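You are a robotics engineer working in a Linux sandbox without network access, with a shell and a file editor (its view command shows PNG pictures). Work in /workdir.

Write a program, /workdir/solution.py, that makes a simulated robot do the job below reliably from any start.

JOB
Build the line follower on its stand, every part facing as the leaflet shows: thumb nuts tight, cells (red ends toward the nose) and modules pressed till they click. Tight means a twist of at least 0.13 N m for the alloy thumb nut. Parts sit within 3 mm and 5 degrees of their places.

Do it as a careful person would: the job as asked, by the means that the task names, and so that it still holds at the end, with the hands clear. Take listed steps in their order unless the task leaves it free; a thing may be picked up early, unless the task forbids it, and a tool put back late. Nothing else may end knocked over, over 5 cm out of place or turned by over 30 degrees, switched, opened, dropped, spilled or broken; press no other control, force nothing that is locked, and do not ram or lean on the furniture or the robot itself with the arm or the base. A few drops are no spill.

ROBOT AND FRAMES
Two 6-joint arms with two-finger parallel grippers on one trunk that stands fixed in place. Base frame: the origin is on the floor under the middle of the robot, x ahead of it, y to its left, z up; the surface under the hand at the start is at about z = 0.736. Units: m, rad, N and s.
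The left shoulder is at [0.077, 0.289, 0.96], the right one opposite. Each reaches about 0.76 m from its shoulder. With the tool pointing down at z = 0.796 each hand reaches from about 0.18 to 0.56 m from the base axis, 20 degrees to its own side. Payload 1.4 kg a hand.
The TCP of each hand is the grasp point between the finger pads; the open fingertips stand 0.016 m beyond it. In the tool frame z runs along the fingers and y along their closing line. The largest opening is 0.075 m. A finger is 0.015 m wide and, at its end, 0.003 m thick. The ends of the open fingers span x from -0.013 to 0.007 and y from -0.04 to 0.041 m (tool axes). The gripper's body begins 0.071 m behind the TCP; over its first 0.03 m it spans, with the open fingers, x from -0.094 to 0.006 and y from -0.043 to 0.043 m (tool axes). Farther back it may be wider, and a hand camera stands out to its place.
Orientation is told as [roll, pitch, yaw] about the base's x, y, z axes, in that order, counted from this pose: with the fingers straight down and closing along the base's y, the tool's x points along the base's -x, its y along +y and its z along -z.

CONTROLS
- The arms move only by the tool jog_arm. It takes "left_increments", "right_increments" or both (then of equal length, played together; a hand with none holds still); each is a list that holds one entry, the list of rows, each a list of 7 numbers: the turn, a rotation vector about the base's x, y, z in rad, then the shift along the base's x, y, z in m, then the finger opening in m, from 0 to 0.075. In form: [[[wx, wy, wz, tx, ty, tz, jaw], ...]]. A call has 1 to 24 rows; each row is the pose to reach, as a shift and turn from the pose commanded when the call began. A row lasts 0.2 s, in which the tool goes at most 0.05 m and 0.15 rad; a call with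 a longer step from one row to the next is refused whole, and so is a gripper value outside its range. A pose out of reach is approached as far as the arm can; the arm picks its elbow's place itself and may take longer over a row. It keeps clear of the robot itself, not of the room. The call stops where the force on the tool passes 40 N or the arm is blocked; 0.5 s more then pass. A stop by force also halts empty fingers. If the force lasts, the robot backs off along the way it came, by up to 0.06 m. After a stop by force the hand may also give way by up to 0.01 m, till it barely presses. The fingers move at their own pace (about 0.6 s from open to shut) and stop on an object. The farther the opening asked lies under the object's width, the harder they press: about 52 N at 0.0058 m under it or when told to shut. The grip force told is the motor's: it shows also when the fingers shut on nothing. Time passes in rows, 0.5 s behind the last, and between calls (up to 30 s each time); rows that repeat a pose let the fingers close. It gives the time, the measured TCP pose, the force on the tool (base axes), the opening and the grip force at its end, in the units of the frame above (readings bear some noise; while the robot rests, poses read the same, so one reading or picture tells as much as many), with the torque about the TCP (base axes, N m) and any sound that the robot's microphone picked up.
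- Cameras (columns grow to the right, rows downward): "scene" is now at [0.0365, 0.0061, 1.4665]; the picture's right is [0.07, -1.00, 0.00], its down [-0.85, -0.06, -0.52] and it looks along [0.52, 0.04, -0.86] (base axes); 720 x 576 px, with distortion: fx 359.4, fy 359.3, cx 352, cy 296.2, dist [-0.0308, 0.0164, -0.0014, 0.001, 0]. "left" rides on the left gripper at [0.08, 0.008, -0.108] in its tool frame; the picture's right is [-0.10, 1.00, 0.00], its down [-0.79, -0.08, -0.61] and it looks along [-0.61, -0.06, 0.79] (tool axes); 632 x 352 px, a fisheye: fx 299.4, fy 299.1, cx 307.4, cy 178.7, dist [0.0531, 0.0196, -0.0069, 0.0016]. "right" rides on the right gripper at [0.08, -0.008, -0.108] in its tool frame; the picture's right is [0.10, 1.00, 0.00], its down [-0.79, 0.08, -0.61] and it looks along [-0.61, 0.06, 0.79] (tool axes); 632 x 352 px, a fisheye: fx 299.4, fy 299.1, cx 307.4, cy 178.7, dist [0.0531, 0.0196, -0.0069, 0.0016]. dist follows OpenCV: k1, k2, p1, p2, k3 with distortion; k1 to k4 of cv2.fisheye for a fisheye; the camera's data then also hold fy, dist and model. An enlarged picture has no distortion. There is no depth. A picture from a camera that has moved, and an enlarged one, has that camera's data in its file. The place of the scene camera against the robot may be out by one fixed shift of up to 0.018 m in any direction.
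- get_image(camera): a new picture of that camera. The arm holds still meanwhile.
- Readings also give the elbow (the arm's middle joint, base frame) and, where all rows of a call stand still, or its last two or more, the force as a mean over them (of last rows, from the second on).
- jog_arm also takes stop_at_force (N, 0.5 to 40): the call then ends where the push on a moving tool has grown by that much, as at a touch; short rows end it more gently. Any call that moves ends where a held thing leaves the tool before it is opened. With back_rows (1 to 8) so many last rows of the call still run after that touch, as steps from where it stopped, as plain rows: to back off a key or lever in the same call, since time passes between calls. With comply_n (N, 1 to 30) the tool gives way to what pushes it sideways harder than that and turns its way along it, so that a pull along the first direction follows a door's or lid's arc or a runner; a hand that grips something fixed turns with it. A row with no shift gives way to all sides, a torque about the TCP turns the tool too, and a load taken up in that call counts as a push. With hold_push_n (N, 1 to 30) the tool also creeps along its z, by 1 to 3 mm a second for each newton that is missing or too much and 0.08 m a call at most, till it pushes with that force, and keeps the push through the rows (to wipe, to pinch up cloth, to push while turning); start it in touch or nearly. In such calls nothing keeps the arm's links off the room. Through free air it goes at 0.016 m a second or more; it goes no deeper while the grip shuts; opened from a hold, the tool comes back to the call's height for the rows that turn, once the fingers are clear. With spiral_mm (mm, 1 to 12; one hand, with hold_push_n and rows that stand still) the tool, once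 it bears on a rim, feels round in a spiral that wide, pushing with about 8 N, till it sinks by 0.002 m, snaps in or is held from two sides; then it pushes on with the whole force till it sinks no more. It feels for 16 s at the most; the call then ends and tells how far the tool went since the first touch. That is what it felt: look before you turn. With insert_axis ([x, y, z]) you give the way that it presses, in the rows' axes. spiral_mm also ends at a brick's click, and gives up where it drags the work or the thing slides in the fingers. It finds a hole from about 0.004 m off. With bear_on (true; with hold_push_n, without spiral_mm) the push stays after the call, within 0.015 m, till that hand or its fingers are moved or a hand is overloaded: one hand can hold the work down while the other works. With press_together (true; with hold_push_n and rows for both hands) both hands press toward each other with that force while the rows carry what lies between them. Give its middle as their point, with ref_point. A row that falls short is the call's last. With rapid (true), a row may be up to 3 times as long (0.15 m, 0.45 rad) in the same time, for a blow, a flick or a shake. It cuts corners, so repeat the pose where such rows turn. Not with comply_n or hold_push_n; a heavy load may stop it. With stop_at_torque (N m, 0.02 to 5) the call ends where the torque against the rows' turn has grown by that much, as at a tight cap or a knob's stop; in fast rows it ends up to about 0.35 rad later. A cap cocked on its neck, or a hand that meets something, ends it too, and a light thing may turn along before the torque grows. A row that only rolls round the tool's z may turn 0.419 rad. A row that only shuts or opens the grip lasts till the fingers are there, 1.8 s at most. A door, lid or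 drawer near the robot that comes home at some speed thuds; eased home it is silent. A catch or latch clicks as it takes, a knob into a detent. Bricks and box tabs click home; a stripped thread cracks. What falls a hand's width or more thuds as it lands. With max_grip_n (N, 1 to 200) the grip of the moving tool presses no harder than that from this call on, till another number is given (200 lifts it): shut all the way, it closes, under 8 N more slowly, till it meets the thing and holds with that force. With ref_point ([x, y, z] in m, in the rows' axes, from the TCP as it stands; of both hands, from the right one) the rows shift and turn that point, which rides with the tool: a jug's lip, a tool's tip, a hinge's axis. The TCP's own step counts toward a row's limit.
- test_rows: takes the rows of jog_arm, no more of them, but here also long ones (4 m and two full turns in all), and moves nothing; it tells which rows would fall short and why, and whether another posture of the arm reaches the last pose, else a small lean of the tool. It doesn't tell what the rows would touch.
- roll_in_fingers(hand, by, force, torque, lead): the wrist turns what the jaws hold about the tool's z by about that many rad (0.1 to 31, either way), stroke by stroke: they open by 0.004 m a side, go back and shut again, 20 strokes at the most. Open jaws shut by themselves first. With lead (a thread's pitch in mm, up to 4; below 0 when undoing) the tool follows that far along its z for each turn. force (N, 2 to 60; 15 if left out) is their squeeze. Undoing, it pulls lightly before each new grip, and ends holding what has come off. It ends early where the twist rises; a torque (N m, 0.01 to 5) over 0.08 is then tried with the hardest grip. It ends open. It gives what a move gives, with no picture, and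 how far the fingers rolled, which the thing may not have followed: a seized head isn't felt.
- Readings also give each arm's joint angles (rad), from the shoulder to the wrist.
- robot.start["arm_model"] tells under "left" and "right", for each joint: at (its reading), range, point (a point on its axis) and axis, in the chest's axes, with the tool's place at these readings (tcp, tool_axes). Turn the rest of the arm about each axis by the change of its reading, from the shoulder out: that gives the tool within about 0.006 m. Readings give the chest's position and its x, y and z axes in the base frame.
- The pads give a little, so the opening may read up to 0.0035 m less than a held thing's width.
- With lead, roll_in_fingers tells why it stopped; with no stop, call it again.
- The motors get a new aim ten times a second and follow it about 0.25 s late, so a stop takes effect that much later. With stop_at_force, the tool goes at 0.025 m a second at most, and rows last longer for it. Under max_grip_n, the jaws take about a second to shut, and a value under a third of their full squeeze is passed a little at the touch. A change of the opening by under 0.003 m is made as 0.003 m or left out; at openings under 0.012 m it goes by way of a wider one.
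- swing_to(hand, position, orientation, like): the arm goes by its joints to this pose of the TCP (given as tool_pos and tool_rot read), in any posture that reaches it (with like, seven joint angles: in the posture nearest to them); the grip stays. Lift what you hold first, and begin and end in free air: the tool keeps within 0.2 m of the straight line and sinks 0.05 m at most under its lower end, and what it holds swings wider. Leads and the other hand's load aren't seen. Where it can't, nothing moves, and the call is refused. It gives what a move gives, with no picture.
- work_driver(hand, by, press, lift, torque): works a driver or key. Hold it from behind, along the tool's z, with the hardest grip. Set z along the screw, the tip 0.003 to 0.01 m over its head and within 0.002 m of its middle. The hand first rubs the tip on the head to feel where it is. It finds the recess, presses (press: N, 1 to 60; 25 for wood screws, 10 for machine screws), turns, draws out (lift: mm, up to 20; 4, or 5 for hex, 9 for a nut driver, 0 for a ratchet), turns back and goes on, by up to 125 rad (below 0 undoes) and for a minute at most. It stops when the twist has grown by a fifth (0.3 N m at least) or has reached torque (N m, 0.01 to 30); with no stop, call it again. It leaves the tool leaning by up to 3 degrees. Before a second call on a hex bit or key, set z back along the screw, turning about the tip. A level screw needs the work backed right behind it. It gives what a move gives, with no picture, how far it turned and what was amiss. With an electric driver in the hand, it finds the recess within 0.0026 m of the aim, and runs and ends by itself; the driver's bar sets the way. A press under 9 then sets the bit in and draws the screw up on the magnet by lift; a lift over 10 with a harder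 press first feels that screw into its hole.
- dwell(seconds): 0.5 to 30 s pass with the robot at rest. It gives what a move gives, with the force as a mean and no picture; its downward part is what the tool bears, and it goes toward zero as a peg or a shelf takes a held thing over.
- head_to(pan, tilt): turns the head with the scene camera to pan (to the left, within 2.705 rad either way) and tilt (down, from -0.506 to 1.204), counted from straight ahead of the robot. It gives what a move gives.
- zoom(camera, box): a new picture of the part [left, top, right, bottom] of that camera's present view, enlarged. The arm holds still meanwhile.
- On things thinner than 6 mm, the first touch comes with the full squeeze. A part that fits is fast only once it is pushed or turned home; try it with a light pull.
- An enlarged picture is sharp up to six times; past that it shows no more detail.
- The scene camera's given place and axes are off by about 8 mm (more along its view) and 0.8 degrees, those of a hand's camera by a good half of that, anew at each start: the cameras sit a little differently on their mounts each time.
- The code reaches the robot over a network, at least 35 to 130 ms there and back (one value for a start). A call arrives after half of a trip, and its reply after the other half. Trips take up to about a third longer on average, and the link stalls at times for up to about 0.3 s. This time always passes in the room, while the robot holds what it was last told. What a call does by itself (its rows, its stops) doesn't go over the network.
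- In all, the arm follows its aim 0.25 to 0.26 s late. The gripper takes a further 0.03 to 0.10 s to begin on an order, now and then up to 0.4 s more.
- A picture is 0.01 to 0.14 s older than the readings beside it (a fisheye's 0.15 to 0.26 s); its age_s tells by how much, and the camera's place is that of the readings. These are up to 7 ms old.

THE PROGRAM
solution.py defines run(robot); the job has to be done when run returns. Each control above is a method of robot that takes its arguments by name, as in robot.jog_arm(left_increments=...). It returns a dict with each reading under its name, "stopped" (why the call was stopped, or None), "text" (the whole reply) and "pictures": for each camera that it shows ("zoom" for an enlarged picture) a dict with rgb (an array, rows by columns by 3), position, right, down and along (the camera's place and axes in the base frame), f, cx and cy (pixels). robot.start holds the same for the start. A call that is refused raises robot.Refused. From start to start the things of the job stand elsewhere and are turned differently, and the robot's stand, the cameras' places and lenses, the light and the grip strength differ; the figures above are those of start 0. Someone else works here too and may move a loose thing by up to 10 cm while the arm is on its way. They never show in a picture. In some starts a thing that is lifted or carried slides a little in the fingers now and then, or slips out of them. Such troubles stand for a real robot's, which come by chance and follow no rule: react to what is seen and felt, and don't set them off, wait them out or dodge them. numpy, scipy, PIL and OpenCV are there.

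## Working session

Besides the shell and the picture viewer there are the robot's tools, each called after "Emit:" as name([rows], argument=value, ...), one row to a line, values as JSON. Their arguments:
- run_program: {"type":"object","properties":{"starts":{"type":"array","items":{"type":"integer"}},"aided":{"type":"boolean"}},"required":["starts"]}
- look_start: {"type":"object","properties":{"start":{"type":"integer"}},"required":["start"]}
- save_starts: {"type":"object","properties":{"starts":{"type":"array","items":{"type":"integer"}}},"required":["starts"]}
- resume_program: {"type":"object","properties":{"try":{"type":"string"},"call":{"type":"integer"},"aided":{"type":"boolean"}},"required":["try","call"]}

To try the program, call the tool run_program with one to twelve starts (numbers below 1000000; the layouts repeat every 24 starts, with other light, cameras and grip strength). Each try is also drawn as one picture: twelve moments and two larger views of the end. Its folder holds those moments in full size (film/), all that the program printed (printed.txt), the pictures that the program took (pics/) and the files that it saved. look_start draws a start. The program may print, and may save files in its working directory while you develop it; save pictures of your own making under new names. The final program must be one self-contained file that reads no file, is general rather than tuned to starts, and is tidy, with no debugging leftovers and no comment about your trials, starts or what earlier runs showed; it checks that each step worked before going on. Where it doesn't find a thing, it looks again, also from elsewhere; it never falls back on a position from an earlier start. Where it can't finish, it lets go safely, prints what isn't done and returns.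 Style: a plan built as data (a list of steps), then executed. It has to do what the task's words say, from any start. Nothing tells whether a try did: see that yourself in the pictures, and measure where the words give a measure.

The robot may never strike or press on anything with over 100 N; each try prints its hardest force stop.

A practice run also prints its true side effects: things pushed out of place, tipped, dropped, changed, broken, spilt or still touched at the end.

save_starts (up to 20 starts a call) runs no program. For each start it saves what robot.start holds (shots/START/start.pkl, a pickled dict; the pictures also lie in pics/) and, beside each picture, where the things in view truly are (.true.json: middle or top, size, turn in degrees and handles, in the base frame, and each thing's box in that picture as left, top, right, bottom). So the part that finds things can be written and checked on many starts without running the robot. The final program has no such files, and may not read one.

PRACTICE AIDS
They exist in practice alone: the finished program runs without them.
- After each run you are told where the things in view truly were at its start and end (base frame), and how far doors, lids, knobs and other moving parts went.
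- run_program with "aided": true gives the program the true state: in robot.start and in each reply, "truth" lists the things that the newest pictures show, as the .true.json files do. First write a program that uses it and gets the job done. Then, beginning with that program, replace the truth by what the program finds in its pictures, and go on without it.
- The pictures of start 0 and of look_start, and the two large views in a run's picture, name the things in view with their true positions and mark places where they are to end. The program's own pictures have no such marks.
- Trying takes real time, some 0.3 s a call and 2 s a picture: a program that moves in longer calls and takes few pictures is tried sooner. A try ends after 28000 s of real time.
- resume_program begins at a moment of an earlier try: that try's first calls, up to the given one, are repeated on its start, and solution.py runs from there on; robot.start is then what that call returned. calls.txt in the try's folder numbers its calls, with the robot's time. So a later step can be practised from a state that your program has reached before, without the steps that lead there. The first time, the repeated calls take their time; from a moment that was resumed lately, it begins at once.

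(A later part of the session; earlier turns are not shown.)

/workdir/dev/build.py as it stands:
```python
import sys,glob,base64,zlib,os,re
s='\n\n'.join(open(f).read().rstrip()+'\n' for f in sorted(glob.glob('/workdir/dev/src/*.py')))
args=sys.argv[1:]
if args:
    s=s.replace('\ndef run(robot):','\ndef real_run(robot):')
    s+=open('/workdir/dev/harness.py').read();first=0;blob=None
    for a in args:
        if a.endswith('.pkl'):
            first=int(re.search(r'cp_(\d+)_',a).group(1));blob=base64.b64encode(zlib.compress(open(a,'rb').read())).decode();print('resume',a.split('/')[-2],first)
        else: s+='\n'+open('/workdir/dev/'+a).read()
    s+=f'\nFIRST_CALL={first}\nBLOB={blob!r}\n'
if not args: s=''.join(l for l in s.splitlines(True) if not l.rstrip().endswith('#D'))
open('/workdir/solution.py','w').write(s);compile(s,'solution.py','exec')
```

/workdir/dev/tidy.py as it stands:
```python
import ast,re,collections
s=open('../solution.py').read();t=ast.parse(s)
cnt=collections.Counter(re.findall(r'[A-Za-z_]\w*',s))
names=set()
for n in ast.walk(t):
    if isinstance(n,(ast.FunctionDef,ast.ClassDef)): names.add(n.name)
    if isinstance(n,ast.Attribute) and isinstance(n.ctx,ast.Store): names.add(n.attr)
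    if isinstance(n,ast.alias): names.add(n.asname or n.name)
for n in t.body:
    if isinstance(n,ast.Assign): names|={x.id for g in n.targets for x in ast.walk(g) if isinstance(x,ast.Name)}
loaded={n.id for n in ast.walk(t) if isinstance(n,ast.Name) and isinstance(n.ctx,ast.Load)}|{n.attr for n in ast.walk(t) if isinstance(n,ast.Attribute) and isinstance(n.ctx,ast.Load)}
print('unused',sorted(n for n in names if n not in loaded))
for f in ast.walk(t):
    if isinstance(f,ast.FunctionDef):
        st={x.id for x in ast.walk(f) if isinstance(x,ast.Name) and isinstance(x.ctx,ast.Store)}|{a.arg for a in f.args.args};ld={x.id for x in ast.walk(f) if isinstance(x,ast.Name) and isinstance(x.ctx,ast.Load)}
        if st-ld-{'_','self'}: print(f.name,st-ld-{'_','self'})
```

```bash
cd /workdir/dev; ls; ls ../runs | tail -12
```

```text
B
C
K
L
M
T
V
a.out
an4.py
an5.py
an6.py
b.out
b1.py
b2.py
ba.py
build.py
bycall.py
bycrop.py
cal9.pkl
crops.py
d_patch.py
e1.py
e2.py
e3.py
e4.py
e5.py
e6.py
e7.py
ed.py
f1.py
f10.py
f11.py
f2.py
f3.py
f4.py
f5.py
f6.py
f7.py
f8.py
f9.py
fallen.pkl
flex.py
fr1.py
g1.py
g10.py
g2.py
g3.py
g4.py
g5.py
g6.py
g7.py
g8.py
g9.py
grip7.pkl
grip7b.pkl
h1.py
h10.py
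h11.py
h2.py
h3.py
h4.py
h5.py
h6.py
h7.py
h8.py
h9.py
harness.py
jl.py
k1.py
k2.py
k3.py
k4.py
k5.py
k6.py
kin0.py
lags.py
lib.py
m1.py
m2.py
m3.py
mk_replay.py
mkcp.py
mont.py
o1.txt
o2.txt
ortho0.py
ortho1.py
p1.py
p17.py
p18.py
par.json
pk.py
pm.py
poses9.pkl
poses9b.pkl
poses9w.pkl
q1.py
q2.py
q3.py
q4.py
q5.py
q6.py
q7.py
q8.py
r1.py
sheet.py
src
sv.py
t1.py
t2.py
t3.py
t4.py
t5.py
t6.py
t7.pkl
t7.py
t8.py
t9.py
tidy.py
truth.py
u1.py
u2.py
u3.py
u4.py
u5.py
u6.out
u6.py
u7.py
u8.py
u9.py
v1.py
v2.py
v3.py
v4.py
v5.py
v6.py
w0.py
w1.py
w10.py
w11.py
w12.py
w13.py
w14.py
w15.py
w16.py
w17.py
w2.py
w3.py
w4.py
w5.py
w6.py
w7.py
w8.py
w9.py
wrap.py
x1.py
x2.py
x3.py
x4.py
x_base.py
y0.py
y1.py
y2.py
y3.py
y4.py
y5.py
y6.py
z1.py
z10.py
z11.py
z12.py
z2.py
z3.py
z4.py
z5.py
z6.py
z7.py
z8.py
z9.py
071_start6
071_start7
072_start179
073_start179
074_start10
074_start11
074_start16
074_start17
074_start18
074_start20
074_start21
074_start9
```

```bash
cd /workdir/dev; python build.py; python tidy.py; awk 'length>120' ../solution.py | head; wc ../solution.py; cp ../solution.py ../final_075.py; rm -rf ../src_075; cp -r src ../src_075; ./K 074_start18 | head -80
```

```text
unused []
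  3137  19659 156541 ../solution.py
[87 272s] === STEP 0 near drive unit
[87 272s] start drive unit 0.53 left width 8.0 24.0 skew 0.0 along [0. 0. -1.] tip [-17.85 -61.5 5.64] 1
[90 276s] found off by [0.17 -1.53 -0.06 -0.7 -0.21 -0.47]
[95 284s] gripped 7.6 of 8.0 58.1
[97 285s] stop 0.0 True [114. -41.16 36.5] tilt 0.0 along [0.03 0. -1.] 24.0
[98 288s] TROUBLE practice drop of the drive unit
[102 290s] start drive unit 0.51 left width 8.0 24.0 skew 0.0 along [0.05 0. -1.] tip [-5.64 -61.5 -17.85] 1
[105 305s] found off by [-0.11 -2.01 -0.42 0.47 -0.27 -1.11]
[109 313s] gripped 7.6 of 8.0 58.0
[111 314s] stop 0.0 True [114. -41.16 36.5] tilt 90.0 along [-0.02 -0.01 -1.] 24.0
[116 322s] dipped [-0.7 1.22 -0.12 -1.23 -5.35 19.52] gate 26 [-4.51 -3.3 -0.74]
[126 334s] dipped [-0.86 0.74 0.04 -1.77 -0.85 2.34] gate 7.5 [-4.68 -3.68 -0.25]
[130 338s] TRUTH drive [114.8 -40.7 36.5] y-0 t9 chass [0.5 0.1 36.5] y-0 t0
[130 338s] done 0 66 s 43 calls
[130 338s] === STEP 1 far drive unit
[130 338s] start drive unit 2.84 left width 8.0 24.0 skew 0.0 along [0. 0. -1.] tip [12. -61.5 14.05] 1
[133 343s] found off by [0.16 -0.91 0.12 1.03 -0.14 0.91]
[135 347s] gripped 7.6 of 8.0 58.3
[137 349s] stop 1.73 True [114. 41.16 36.5] tilt 40.0 along [0.65 -0. -0.76] 24.0
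[138 352s] TROUBLE practice drop of the drive unit
[142 354s] start drive unit 8.54 left width 24.6 40.6 skew 0.0 along [-0.27 0.02 -0.96] tip [7.39 -32.62 -2.69] 43
[145 390s] found off by [-0.05 -0.24 -0.43 -1.04 -0.49 -0.09]
[148 398s] gripped 24.1 of 24.6 57.3
[150 399s] stop 6.88 False [250. -240. 8.9] tilt 75.6 along [0.12 -0.18 -0.98] 40.6
[153 407s] put down [0.48 -0.42 0.15 0.58 1.3 1.55] [-2.33 -0.48 1.39]
[155 409s] start drive unit 3.0 left width 8.0 24.0 skew 0.0 along [0.01 0.29 -0.96] tip [-9.1 -61.5 16.08] 43
[158 412s] found off by [0.24 0.07 -1.28 2.08 0.26 0.63]
[160 417s] gripped 7.6 of 8.0 58.4
[162 418s] stop 1.74 True [114. 41.16 36.5] tilt 110.0 along [0.64 0. -0.77] 24.0
[167 426s] dipped [0.02 0.99 0.2 -1.58 2.26 23.08] gate 26 [-0.83 -1.69 1.28]
[175 436s] dipped [-0.37 0.01 -0.31 -0.75 -0.31 4.87] gate 7.5 [-0.3 0.56 0.81]
[180 441s] TRUTH drive [114.8 41.8 36.5] y181 t45 drive [114.8 -40.7 36.5] y-0 t9 chass [0.5 0.1 36.5] y-0 t0
[180 441s] done 1 103 s 50 calls
[180 441s] === STEP 2 clamp bar
[180 441s] start clamp bar 3.89 left width 18.0 34.0 skew 0.0 along [0. 0.17 -0.98] tip [0. -28.9 2.33] 1
[183 446s] found off by [0.15 0.26 0. 0.46 0.54 -0.09]
[186 451s] gripped 16.8 of 18.0 53.8
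[188 452s] stop 0.43 True [114. -0. 51.8] tilt 0.0 along [0. 0.17 -0.98] 34.0
[189 456s] TROUBLE practice drop of the clamp bar
[199 471s] start clamp bar 6.19 left width 18.0 34.0 skew 0.0 along [0.27 0.23 -0.93] tip [0. 19.38 3.93] 1
[202 478s] found off by [0.15 18.59 -5.63 4.4 1.04 -0.63]
[202 478s] start clamp bar 5.42 left width 18.0 34.0 skew 0.0 along [-0.02 0.22 -0.98] tip [0. 28.38 5.67] 1
[205 482s] found off by [-0.11 0.24 0.24 -0.92 -0.33 0.1]
[207 488s] gripped 17.3 of 18.0 58.0
[209 489s] stop 4.59 True [114. -0. 51.8] tilt 180.0 along [0. 0.55 -0.84] 34.0
[214 497s] dipped [-0.02 0.52 0.11 -0.99 0.03 12.23] gate 17.2 [-4.29 -3.77 0.95]
[217 501s] dipped [-0.83 0.24 -0.11 -0.03 -0.06 2.94] gate 6 [-1.76 -2.82 0.56]
[218 501s] slide search 0.6 80.19 0.76 124.78 [0.14 -2.81 0.03 -1.63 -0.11 -2.5]
[220 505s] rubbed [-0.04 -0.4 -0.12 0.69 1.51 5.52]
[222 510s] rubbed [-0.17 -0.21 -0.46 -0.25 0.52 3.01]
[226 515s] TRUTH clamp [113.5 -0.7 51.5] y-0 t0 chass [0.5 0.1 36.5] y-0 t0
[226 515s] done 2 74 s 46 calls
[226 515s] === STEP 3 nut on the clamp bar
[226 515s] start thumb nut 1.99 left width 17.8 33.8 skew 0.0 along [-0.04 0.15 -0.99] tip [-0.48 1.79 2.75] 1
[229 520s] found off by [3.31 1.56 2.69 0.89 -0.37 -0.]
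[232 526s] gripped 16.6 of 17.8 54.5
[234 528s] stop 0.27 True [114. 0. 60.8] tilt 0.0 along [-0.1 0.17 -0.98] 33.8
[246 543s] dipped [-1.08 1.12 -1.69 -0.09 -0.57 4.77] gate 6.5 [-7.61 -5.67 0.63]
[333 728s] TRUTH thumb [114.5 -0.9 60.5] y176 t0 chass [0.5 0.1 36.5] y-0 t0
[333 728s] done 3 214 s 107 calls
[333 728s] === STEP 4 far cell
[333 728s] start cell 1.95 left width 18.0 34.0 skew 0.0 along [-0.01 -0.06 -1.] tip [-1. 0.87 -4.92] 1
[336 734s] found off by [-0.75 -1.09 -0.06 1.68 -0.14 -0.15]
[338 738s] gripped 17.1 of 18.0 57.8
[340 739s] stop 0.0 True [12. 17.5 35.] tilt 10.0 along [0.01 -0. -1.] 34.0
[341 742s] TROUBLE practice drop of the cell
[345 744s] start cell 1.74 left width 18.0 34.0 skew 0.0 along [0.31 0.08 -0.95] tip [2.65 0.76 -4.29] 1
[348 762s] found off by [3.22 5. 2.78 3.19 -1. 1.29]
[356 774s] gripped 17.3 of 18.0 58.2
[358 776s] slide search 0.57 48.78 0.68 69.07 [0.2 -7.47 -0.54 -0.8 -0.13 0.79]
[358 776s] stop 2.69 True [12. 17.5 35.] tilt 20.0 along [0.44 -0.16 -0.89] 34.0
[364 786s] dipped [-0.19 -0.76 0.24 -0.88 0.21 13.91] gate 15 [0.4 -1.62 1.48]
[370 792s] dipped [-0.11 -0.37 0.35 0.44 1.1 12.87] gate 9.4 [-1.19 -1.45 4.08]
[373 797s] rubbed [1.33 -0.7 -0.33 -0.29 5.42 9.69]
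[375 801s] rubbed [1.49 -0.43 -0.39 -0.33 5.53 9.56]
[382 810s] dipped [-0.72 -1.1 0.06 0.43 -0.53 12.97] gate 9.4 [-0.26 -4.06 3.26]
[385 815s] rubbed [0.65 -1.26 -0.28 2.99 0.84 13.19]
[387 819s] rubbed [1.69 -1.14 -0.2 -0.64 5.85 9.82]
[399 834s] dipped [-0.09 -1.17 0.07 2.73 0.34 11.98] gate 9.4 [-0.99 -3.62 3.56]
[402 838s] rubbed [0.79 -1.52 -0.15 4.1 1.49 13.05]
```

```bash
cd /workdir/dev; ./K 074_start18 | sed -n 80,150p | cut -c1-200
```

```text
[402 838s] rubbed [0.79 -1.52 -0.15 4.1 1.49 13.05]
[404 843s] rubbed [0.75 -1.45 0.01 2.69 2.06 13.09]
[408 848s] dipped [0.38 -1.07 -0. 1.2 0.44 12.02] gate 9.4 [-1.34 -6.52 4.73]
[411 852s] rubbed [0.77 -1.62 0.07 3.75 1.14 13.12]
[413 857s] rubbed [0.55 -1.44 0.05 2. 2.38 13.11]
[417 862s] dipped [0.7 -0.86 0.15 -0.1 2.53 12.] gate 9.4 [-0.91 -4.24 3.35]
[420 866s] rubbed [0.75 -1.17 0.01 1.61 1.87 13.01]
[422 871s] rubbed [0.71 -0.68 0.02 1.12 1.51 13.17]
[427 877s] dipped [-0.1 -0.74 0.1 -0.55 -1.58 12.6] gate 9.4 [-0.92 -2.73 4.77]
[430 882s] rubbed [0.59 -1.31 0.05 2.77 0.9 12.97]
[432 886s] rubbed [0.66 -1.42 0.08 2.29 2.02 12.89]
[432 886s] TROUBLE the cell does not go into its seat
[432 886s] stop 5.79 False [-90. -230. -3.03] tilt 7.5 along [-0.4 0.18 -0.9] 34.0
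[435 924s] put down [0.11 0.07 -0.15 -0.32 0.27 1.17] [-1.12 -0.03 3.8]
[438 927s] start cell 1.88 left width 18.0 34.0 skew 0.0 along [-0.02 -0.04 -1.] tip [-1. 0.87 -4.92] 1
[441 933s] found off by [0.02 0.05 -0.46 2.13 5.31 -1.61]
[441 933s] start cell 1.71 left width 18.0 34.0 skew 0.0 along [-0.02 -0.04 -1.] tip [-1. 0.87 -4.92] 1
[444 937s] found off by [-0.01 -0.02 0.21 -0.03 0.18 -0.11]
[447 942s] gripped 17.3 of 18.0 58.0
[449 944s] stop 0.0 True [12. 17.5 35.] tilt 10.0 along [-0. -0. -1.] 34.0
[456 955s] dipped [-0.59 -0.37 -0.23 -0.1 -1.07 10.] gate 15 [-1.27 -1.29 0.78]
[466 967s] dipped [1.61 0. 0.03 -0.56 -1.9 8.06] gate 9.4 [-4.4 -7.53 2.11]
[469 972s] pressed 19 0 [0.28 0.3 -0.13 1.09 -0.45 -0.15] [1.45 0.63 0.91]
[472 977s] SOUND heard: snap None
[472 977s] pressed 26 1 [0.07 2.47 -0.1 1.83 -1.11 -2.27] [-2.65 -4.76 -2.26]
[473 980s] pressed 31 1 [0.23 2.33 -0.1 2.11 -0.85 -2.28] [-0.56 -0.83 1.59]
[476 983s] TRUTH cell [13. 17. 34.5] y-0 t96 chass [0.3 -0.8 36.5] y-0 t0
[476 983s] done 4 254 s 143 calls
[476 983s] === STEP 5 near cell
[476 983s] start cell 6.66 left width 18.0 34.0 skew 0.0 along [0.03 0.08 -1.] tip [0.12 0.89 -5.02] 40
[479 1018s] found off by [5.08 1.55 -2.25 -0.88 -0.62 -2.88]
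[483 1025s] gripped 16.9 of 18.0 52.2
[485 1026s] stop 5.4 False [-90. -230. -3.03] tilt 7.5 along [0.12 -0.12 -0.99] 34.0
[486 1030s] TROUBLE practice drop of the cell
[487 1032s] SOUND heard: thud, thud None
[542 1162s] TROUBLE no cell is to be found
[601 1290s] TROUBLE no cell is to be found
[681 1438s] TROUBLE no cell is to be found
[738 1571s] TROUBLE no cell is to be found
[817 1747s] TROUBLE no cell is to be found
[875 1885s] TROUBLE no cell is to be found
[934 2017s] TROUBLE no cell is to be found
[1018 2215s] TROUBLE no cell is to be found
[1018 2215s] TRUTH cell [13. 17. 34.5] y-0 t96 chass [0.3 -0.8 36.5] y-0 t0
[1018 2215s] done 5 1232 s 542 calls
[1018 2215s] === STEP 6 upper deck
[1018 2215s] start deck 12.66 right width 48.7 59.0 skew 0.0 along [0. 0.57 -0.82] tip [13.5 5.82 4.99] 73
[1023 2233s] found off by [-0.11 -0.1 -0.18 -0.16 0.01 0.02]
[1031 2244s] gripped 47.4 of 48.7 57.8
[1033 2246s] stop 8.57 False [240. -220. -7.49] tilt 0.0 along [-0.28 0.5 -0.82] 59.0
[1034 2249s] TROUBLE practice drop of the deck
[1107 2466s] start deck 4.19 left width 48.7 59.0 skew 0.0 along [-0.09 0.16 -0.98] tip [13.5 2.95 3.02] 1
[1111 2473s] found off by [-0.61 -0.41 0.19 1.16 1.37 0.03]
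[1119 2491s] gripped 47.4 of 48.7 57.4
[1121 2492s] stop 0.43 True [12. -0. 58.49] tilt 0.0 along [-0. 0.17 -0.98] 59.0
[1122 2494s] TROUBLE practice drop of the deck
[1193 2770s] start deck 4.06 left width 48.7 59.0 skew 0.0 along [-0.08 0.16 -0.98] tip [13.5 2.95 3.02] 1
[1197 2777s] found off by [-0.29 -0.14 -0.04 -0.24 0.54 0.38]
[1205 2794s] gripped 47.4 of 48.7 57.9
[1207 2796s] stop 0.44 True [12. -0. 58.49] tilt 0.0 along [0. 0.18 -0.98] 59.0
[1219 2812s] dipped [-1.06 0.25 0. -0.38 -0.82 8.15] gate 14 [-2.56 -3.28 0.25]
[1225 2821s] TRUTH deck [11.7 -0. 58.5] y-0 t0 chass [0.5 0.1 36.5] y-0 t0
[1225 2821s] done 6 606 s 207 calls
```

```bash
cd /workdir/dev; ./K 074_start17 | sed -n '/STEP 4/,$p' | cut -c1-200 | head -60
```

```text
[340 693s] === STEP 4 far cell
[340 693s] start cell 7.34 right width 18.0 34.0 skew 0.0 along [0.18 -0.02 -0.98] tip [-1.85 0.82 -4.68] 40
[343 728s] found off by [-0.02 0.12 0.03 8.41 1.51 0.11]
[343 728s] start cell 6.94 right width 18.0 34.0 skew 0.0 along [0.18 -0.02 -0.98] tip [-1.85 0.82 -4.68] 40
[346 732s] found off by [-0. 0.01 0.43 0.39 -0.27 -0.5]
[350 739s] gripped 17.2 of 18.0 54.5
[352 740s] stop 0.53 True [12. 17.5 35.] tilt 10.0 along [-0.19 0. -0.98] 34.0
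[353 744s] SOUND heard: thud None
[353 744s] TROUBLE practice drop of the cell
[354 746s] SOUND heard: thud None
[407 843s] SOUND out of reach
[408 844s] TROUBLE the right hand was stopped on its way: out of reach
[462 927s] SOUND out of reach
[463 928s] TROUBLE the right hand was stopped on its way: out of reach
[516 1011s] SOUND out of reach
[517 1012s] TROUBLE the right hand was stopped on its way: out of reach
[584 1107s] start cell 7.14 left width 18.0 34.0 skew 0.0 along [-0.09 0.05 -0.99] tip [0.12 -0. -5.1] 40
[589 1145s] found off by [3. -0.38 1.43 2.12 -1.07 3.2]
[595 1155s] gripped 16.9 of 18.0 49.1
[597 1156s] stop 5.92 False [-150. -200. -3.03] tilt 2.5 along [-0.13 0.12 -0.98] 34.0
[599 1160s] slide search 0.59 29.52 0.78 36.92 [0.23 -6.39 0.44 -2.97 -0.16 5.32]
[600 1162s] put down [-0.46 0.07 -0.21 -0.13 -2.13 -0.98] [-1.36 -4.32 0.66]
[602 1164s] start cell 2.01 right width 18.0 34.0 skew 0.0 along [-0.13 0.12 -0.98] tip [0.12 -0. -5.1] 40
[607 1173s] found off by [0.13 0.26 -0.29 -0.69 -1.65 0.72]
[614 1184s] gripped 17.0 of 18.0 53.5
[616 1185s] stop 0.82 True [12. 17.5 35.] tilt 10.0 along [-0.18 0.17 -0.97] 34.0
[623 1195s] dipped [-0.42 -0.79 -0.42 -0.06 0.05 10.49] gate 15 [2.37 -2.82 -0.24]
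[626 1198s] dipped [-0.62 0.21 0.38 -0.25 -0.05 7.98] gate 9.4 [0.44 -1.17 1.18]
[629 1203s] SOUND heard: snap None
[629 1203s] pressed 19 1 [-0.34 -0.46 -0.05 0.16 -0.23 0.02] [-1.07 2.09 -0.17]
[630 1206s] pressed 26 1 [-0.46 -0.45 -0.05 -0.03 -0.34 0.13] [-1.82 2.37 1.54]
[633 1208s] TRUTH cell [12.1 17.8 35.5] y-1 t16 chass [0.2 0.1 37.5] y-1 t0
[633 1208s] done 4 515 s 293 calls
[633 1208s] === STEP 5 near cell
[633 1208s] TROUBLE no cell is to be found
[693 1306s] TROUBLE no cell is to be found
[753 1435s] TROUBLE no cell is to be found
[814 1566s] TROUBLE no cell is to be found
[881 1671s] TROUBLE no cell is to be found
[952 1793s] TROUBLE no cell is to be found
[1009 1886s] SOUND out of reach
[1010 1887s] TROUBLE the right hand was stopped on its way: out of reach
[1073 1989s] SOUND out of reach
[1074 1990s] TROUBLE the right hand was stopped on its way: out of reach
[1128 2073s] SOUND out of reach
[1129 2073s] TROUBLE the right hand was stopped on its way: out of reach
[1129 2073s] TRUTH cell [12.1 17.8 35.5] y-1 t16 chass [0.2 0.1 37.5] y-1 t0
[1129 2073s] done 5 865 s 496 calls
[1129 2073s] === STEP 6 upper deck
[1129 2073s] start deck 4.07 right width 58.0 74.0 skew 0.0 along [-0.34 0. -0.94] tip [-1.97 0. -6.83] 1
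[1132 2077s] found off by [-0.06 0.12 0.02 -0.01 0.14 -0.02]
[1134 2080s] gripped 57.0 of 58.0 54.0
[1136 2082s] stop 2.53 True [12. -0. 58.49] tilt 0.0 along [-0.34 -0. -0.94] 74.0
[1137 2084s] TROUBLE practice drop of the deck
[1206 2301s] start deck 2.71 right width 58.0 74.0 skew 0.0 along [-0.19 0. -0.98] tip [16.15 0. -6.15] 1
[1209 2304s] found off by [-0.42 -0.24 -0.16 0.05 0.1 0.41]
[1212 2316s] gripped 57.0 of 58.0 53.3
[1215 2318s] stop 0.78 True [12. 0. 58.49] tilt 0.0 along [-0.35 0. -0.94] 74.0
[1216 2321s] TROUBLE practice drop of the deck
[1290 2494s] start deck 5.24 right width 48.7 59.0 skew 0.0 along [0.32 0.41 -0.85] tip [13.5 2.9 3.28] 1
```

```bash
cd /workdir/dev; ./L 074_start17 220 | grep -n -E "^\[(39[5-9]|40[0-9]) " | head -50; cat src/i_search.py
```

```text
466:[395 824s] study [135.65 -1.55 7.] []
467:[396 824s] study [49.49 39.95 7.] []
468:[397 824s] study [155.76 154.5 7.] []
469:[398 831s] travel right 7 to [282.31 -32.13 123.75] miss [-0.02 0.06 -0.45 2.55 -1.65 1.49] None
470:[399 831s] look 0.85 362 [0. -0.01 -0.05 0.19 -0.01 -0.08]
471:[400 831s] study [-8.9 -35.34 132.15] [('cell', 5, -9999, 0, 0.0), ('cell', 5, -9999, 0, 0.0)]
472:[401 834s] travel right 10 to [299.38 -260.1 338.24] miss [-0.02 0.16 -0.65 -0.65 -2.76 0.69] None
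473:[403 838s] travel left 8 to [-473.52 -247.97 115.53] miss [-0.95 -0.06 -0.55 0.77 -2.64 -3.69] None
474:[404 838s] look 0.98 86 [0.01 -0.14 0.03 0. 0.21 0.26]
475:[405 841s] travel left 8 to [-399.32 -352.5 338.53] miss [0.27 -0.3 0.57 1.14 -1.86 1.22] None
476:[407 843s] SOUND out of reach
477:[408 844s] travel right 8 to [261.38 -276.94 135.25] miss [4.93 -1.97 -0.42 7.47 21.39 21.66] out of reach
478:[408 844s] TROUBLE the right hand was stopped on its way: out of reach
479:[409 847s] travel right 12 to [-36.14 -128.95 163.03] miss [0.05 -0.35 0.55 -1.43 -1.43 -0.3] None
# ----------------------------------------------------------------------------
# Searching for parts
# ----------------------------------------------------------------------------

SEARCH_GRID = np.mgrid[-0.58:0.585:0.01, -0.34:0.285:0.01, 0:0.005:0.01][..., 0].transpose(1, 2, 0)
SURVEY_DISTANCE = 0.29


def credible(found, view, known):
    """A nut has no telling colour, so it has to show its outline and must not be a known one seen again.

    Tipped over and seen from the side, it also has to show its flutes, as any two straight edges would fit it.
    The deck is not believed to be overturned, as its plain underside fits a picture of its top just as well.
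    """
    if found.kind in MAIN_COLOURS:
        return found.kind != "deck" or found.pose[2, 2] > 0
    eye, axis = view.pose[:3, 3], found.pose[:3, 2]
    sight = unit(apply(found.pose, SOLIDS[found.kind].middle) - eye)
    again = any(part.kind == found.kind and norm(np.cross(sight, part.middle - eye)) < 0.009 for part in known)
    sidelong = abs(axis[2]) < 0.97 and abs(axis @ sight) < 0.75
    return found.match > 0.35 and not again and (not sidelong or fluting(view, found.pose) > 1.6)


def study(shop, hand, place, kinds, width, part=None):
    """Take a close view of a place and tell what lies there; a known part is first tried where it should be."""
    view = hand.view(place, width)
    others = shop.landmarks(part) + [known.body for known in shop.parts if known is not part and not known.fitted
                                     and not known.on_rest] + hand.bodies()
    scale = max(2, round(view.f * MM / norm(place - view.pose[:3, 3])))
    novelty, terrain = Novelty(view, others, scale, 15), shop.support(part)
    expected = part and confirm(novelty, others, part.kind, part.pose, terrain)
    findings = [expected] if part else []
    if not (part and part.on_rest and expected.match > 0.48):
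        findings += identify(novelty, others, place, kinds, terrain)
    findings = [found for found in findings if credible(found, view, set(shop.parts) - {part})]
    for found in findings[:2]:
        findings += [confirm(novelty, others, found.kind, pose, terrain) for pose in overturned(found.kind, found.pose)]
    certain = {found.kind for found in findings if found.sound and found.match > SURE}
    findings = [found for found in findings if found.sound or found.kind not in certain]
    best = max(findings, key=lambda found: found.worth * (1.06 if found is expected else 1), default=None)
    say('study', place / MM, [(f.kind[:4], int(np.degrees(np.arccos(np.clip(f.pose[2, 2], -1, 1)))), int(max(f.evidence, -9999)), int(f.area), round(float(f.match), 2)) for f in ([best] + findings[:3] if best else [])])  #D
    snap('study', view, [(SOLIDS[best.kind], best.pose)] if best else others, others)  #D
    if not (best and best.sound):
        shop.hunches += [best] if best and best.kind in MAIN_COLOURS and min(best.match, best.shown) > 0.52 else []
        fair = part and best and expected.match > (0.38 if part.kind in MAIN_COLOURS else 0.48) and expected.shown > 0.4
        best = expected if fair and (expected.worth > 0.6 * best.worth or expected.match > 1.5 * best.match) else None
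    if best is None:
        return None
    if best.kind == "buzzer":
        best.pose = turned_buzzer(view, best.pose, others, (part or best).pose)
    return best


def turned_buzzer(view, pose, others, earlier):
    """A buzzer looks alike after a quarter turn but for its strips; if they do not show, the earlier pose decides."""
    across, along = strip_gap(view, pose, others)
    say('strips', across, along)  #D
    wrong = across > along + 0.06 if across else along < 0.04 if along else abs(pose[:3, 0] @ earlier[:3, 0]) < 0.7
    return pose @ frame(rot_z(np.pi / 2)) if wrong else pose


def take_stock(shop, hand, view):
    """Find lost parts where they last were or among what stands out in a wide view; gives the cells that it covers."""
    novelty = Novelty(view, shop.landmarks() + shop.clutter() + shop.room + hand.bodies(), 2, 8)

    def in_sight(points):
        x, y, z = np.moveaxis(apply(inverse(view.pose), points), -1, 0)
        return (np.abs(x) < 0.85 * z) & (y > -1.4 * z) & (np.linalg.norm(points - view.pose[:3, 3], axis=-1) < 0.42)

    strayed = [part for part in shop.lost if part.pose is not None]
    for part in strayed:
        if in_sight(part.middle):
            regain(shop, study(shop, hand, part.middle, [], part.solid.span + 0.06, part))
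    for _, spot in novelty.spots({MAIN_COLOURS[part.kind] for part in strayed if part.kind in MAIN_COLOURS})[:16]:
        known = any(np.min(np.linalg.norm(apply(part.pose, outer_points(part.kind))[:, :2] - spot[:2], axis=1)) < 0.009
                    for part in shop.parts)
        if shop.lost and in_sight(spot) and (spot[2] > STRAY_HEIGHT or not known):
            kinds = {part.kind for part in shop.lost + shop.parts if not (part.fitted or part.on_rest)}
            regain(shop, study(shop, hand, spot, sorted(kinds), 0.1 if kinds <= set(LOOSE) else 0.2))
    for spot in novelty.glints()[:3]:
        fallen = [part for part in strayed if part in shop.lost and part.middle[2] > STRAY_HEIGHT]
        if in_sight(spot) and any(part.kind == "thumb nut" for part in fallen):
            regain(shop, study(shop, hand, spot, ["thumb nut"], 0.1))
    open_ground = cv2.erode((novelty.depth > 0.15).astype(np.uint8), np.ones((9, 9))) > 0
    pixels = view.project(SEARCH_GRID + [0, 0, 0.005])
    at = tuple(np.clip(pixels / 2, 0, np.array(novelty.shape[::-1]) - 1).astype(int).T[::-1].transpose(0, 2, 1))
    unhidden = np.linalg.norm(novelty.points[at] - SEARCH_GRID, axis=-1) < 0.03
    return view.inside(pixels, 10) & open_ground[at] & unhidden & in_sight(SEARCH_GRID)


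def survey(shop, hand, q, point):
    hand.jaw = 0.015
    shop.travel(hand, q)
    view = shop.look(hand, point, 0.66)
    if not hand.oriented and len(hand.calibration.sightings) < 3:
        return np.zeros(SEARCH_GRID.shape[:2], bool)
    return take_stock(shop, hand, view)


def search(shop, first_views=()):
    """Look, from ever new places, where lost parts are likeliest to be, until all are found.

    In the end a fair sighting has to do for a sure one; every part is looked at again before it is gripped.
    """
    free = within_reach(SEARCH_GRID) & (shop.ground.height(SEARCH_GRID) < 0.01)
    x, y = SEARCH_GRID[..., 0], SEARCH_GRID[..., 1]
    hope = np.where((np.abs(x) < 0.51) & (y > -0.29) & (y < 0.18), 1.0, 0.15)
    for part in shop.lost:
        if part.pose is not None:
            hope += 20 * np.exp(-np.sum((SEARCH_GRID - part.middle)[..., :2] ** 2, axis=-1) / 0.11 ** 2)
    hope, cameras, shop.hunches = hope * free, [], []
    for hand, point in first_views:
        hope[survey(shop, hand, shop.viewpoint(point, SURVEY_DISTANCE, [hand])[1], point)] *= 0.05
    for turn in range(16):
        if not shop.lost:
            return
        point = SEARCH_GRID[np.unravel_index(np.argmax(cv2.GaussianBlur(hope, (0, 0), 5) * free), hope.shape)]
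        hope *= 1 - 0.5 * np.exp(-np.sum((SEARCH_GRID - point) ** 2, axis=-1) / 0.06 ** 2)
        try:
            hand, q = shop.viewpoint(point, SURVEY_DISTANCE - 0.05 * (turn > 5), shop.hands, 0.4 * (turn > 5), cameras)
        except Trouble:
            continue
        hope[survey(shop, hand, q, point)] *= 0.05
        cameras = cameras[-3:] + [hand.camera[:3, 3]]
    for hunch in sorted(shop.hunches, key=lambda hunch: -hunch.match):
        if any(part.kind == hunch.kind for part in shop.lost):
            regain(shop, hunch)


def on_bench(part):
    return apply(part.pose, SOLIDS[part.kind].corners)[:, 2].min() < 0.006


def lose(shop, part):
    if part in shop.parts:
        shop.parts.remove(part)
    shop.lost.append(Part(part.kind, part.pose))


def regain(shop, found):
    """A finding takes the place of a lost part of its kind, or else of one that was seen less surely.

    Only a part that has gone astray can lie on top of other things.
    """
    if found is None:
        return
    low = on_bench(found)
    missing = [part for part in shop.lost if part.kind == found.kind and (low or part.pose is not None)]
    doubtful = [part for part in shop.parts if part.kind == found.kind and low and part.match < found.match - 0.1]
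    for stock, rivals in ((shop.lost, missing), (shop.parts, doubtful)):
        if rivals:
            stock.remove(min(rivals, key=lambda part: part.match))
            shop.parts.append(Part(found.kind, found.pose, match=found.match))
            return


def locate(shop, hand, part, guesses, seat=None):
    """Find a part on the chassis from guesses of its pose; tells whether it shows.

    One view tells little of its distance, so if it seems to be below its seat, it is in truth that much nearer.
    """
    others = [known.body for known in shop.parts if known is not part] + shop.fixtures
    view = shop.look(hand, part.middle, max(0.13, part.solid.span + 0.04), part)
    others += hand.bodies(view.pose @ inverse(hand.mount))
    fits = [(fit_edges([view], [(part.solid, start)], others, part.middle, stiffness(1.5 * DEG, MM), (12, 6, 3),
                       spacing=4), start)
            for start in guesses]
    fit, start = max(fits, key=lambda item: item[0].match)
    say('  located', part.kind, fit.match, fmt(twist_of(fit.motion @ start @ inverse(guesses[0]), part.middle)))  #D
    snap('located', view, [(part.solid, fit.motion @ start)], others)  #D
    if fit.match > 0.4:
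        part.pose = fit.motion @ start
        sight = part.middle - view.pose[:3, 3]
        sunk = 0.0 if seat is None else max(0.0, (apply(seat, part.solid.middle) - part.middle)[2])
        part.pose = shift(*sunk * sight / sight[2]) @ part.pose
    return fit.match > 0.4


def shows(shop, hand, part):
    """Whether a part is seen about where it is thought to lie; if so, its pose is put right."""
    if part.on_chassis and locate(shop, hand, part, [part.pose]):
        return True
    kinds = sorted({other.kind for other in [part, *shop.lost]})
    found = study(shop, hand, part.middle, kinds, max(0.11, part.solid.span + 0.05), part)
    if not found or found.kind != part.kind:
        return False
    part.pose, part.match = found.pose, 1.0
    return True


def check_on(shop, hand, part):
    """Look at a part that a hand hovers over, and from above if it does not show; else it counts as lost."""
    hovering = hand.q
    shop.look(hand, part.middle, 0.4)
    if shows(shop, hand, part):
        return
    shop.travel(hand, shop.viewpoint(part.middle, CLOSE_DISTANCE, [hand])[1])
    wide = shop.look(hand, part.middle, 0.45)
    if not shows(shop, hand, part):
        lose(shop, part)
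        take_stock(shop, hand, wide)
        raise Trouble(f"the {part.kind} is no longer where it was")
    say('SEEN FROM ABOVE', part.kind)  #D
    shop.travel(hand, hovering)
    shop.look(hand, part.middle, 0.4)
```

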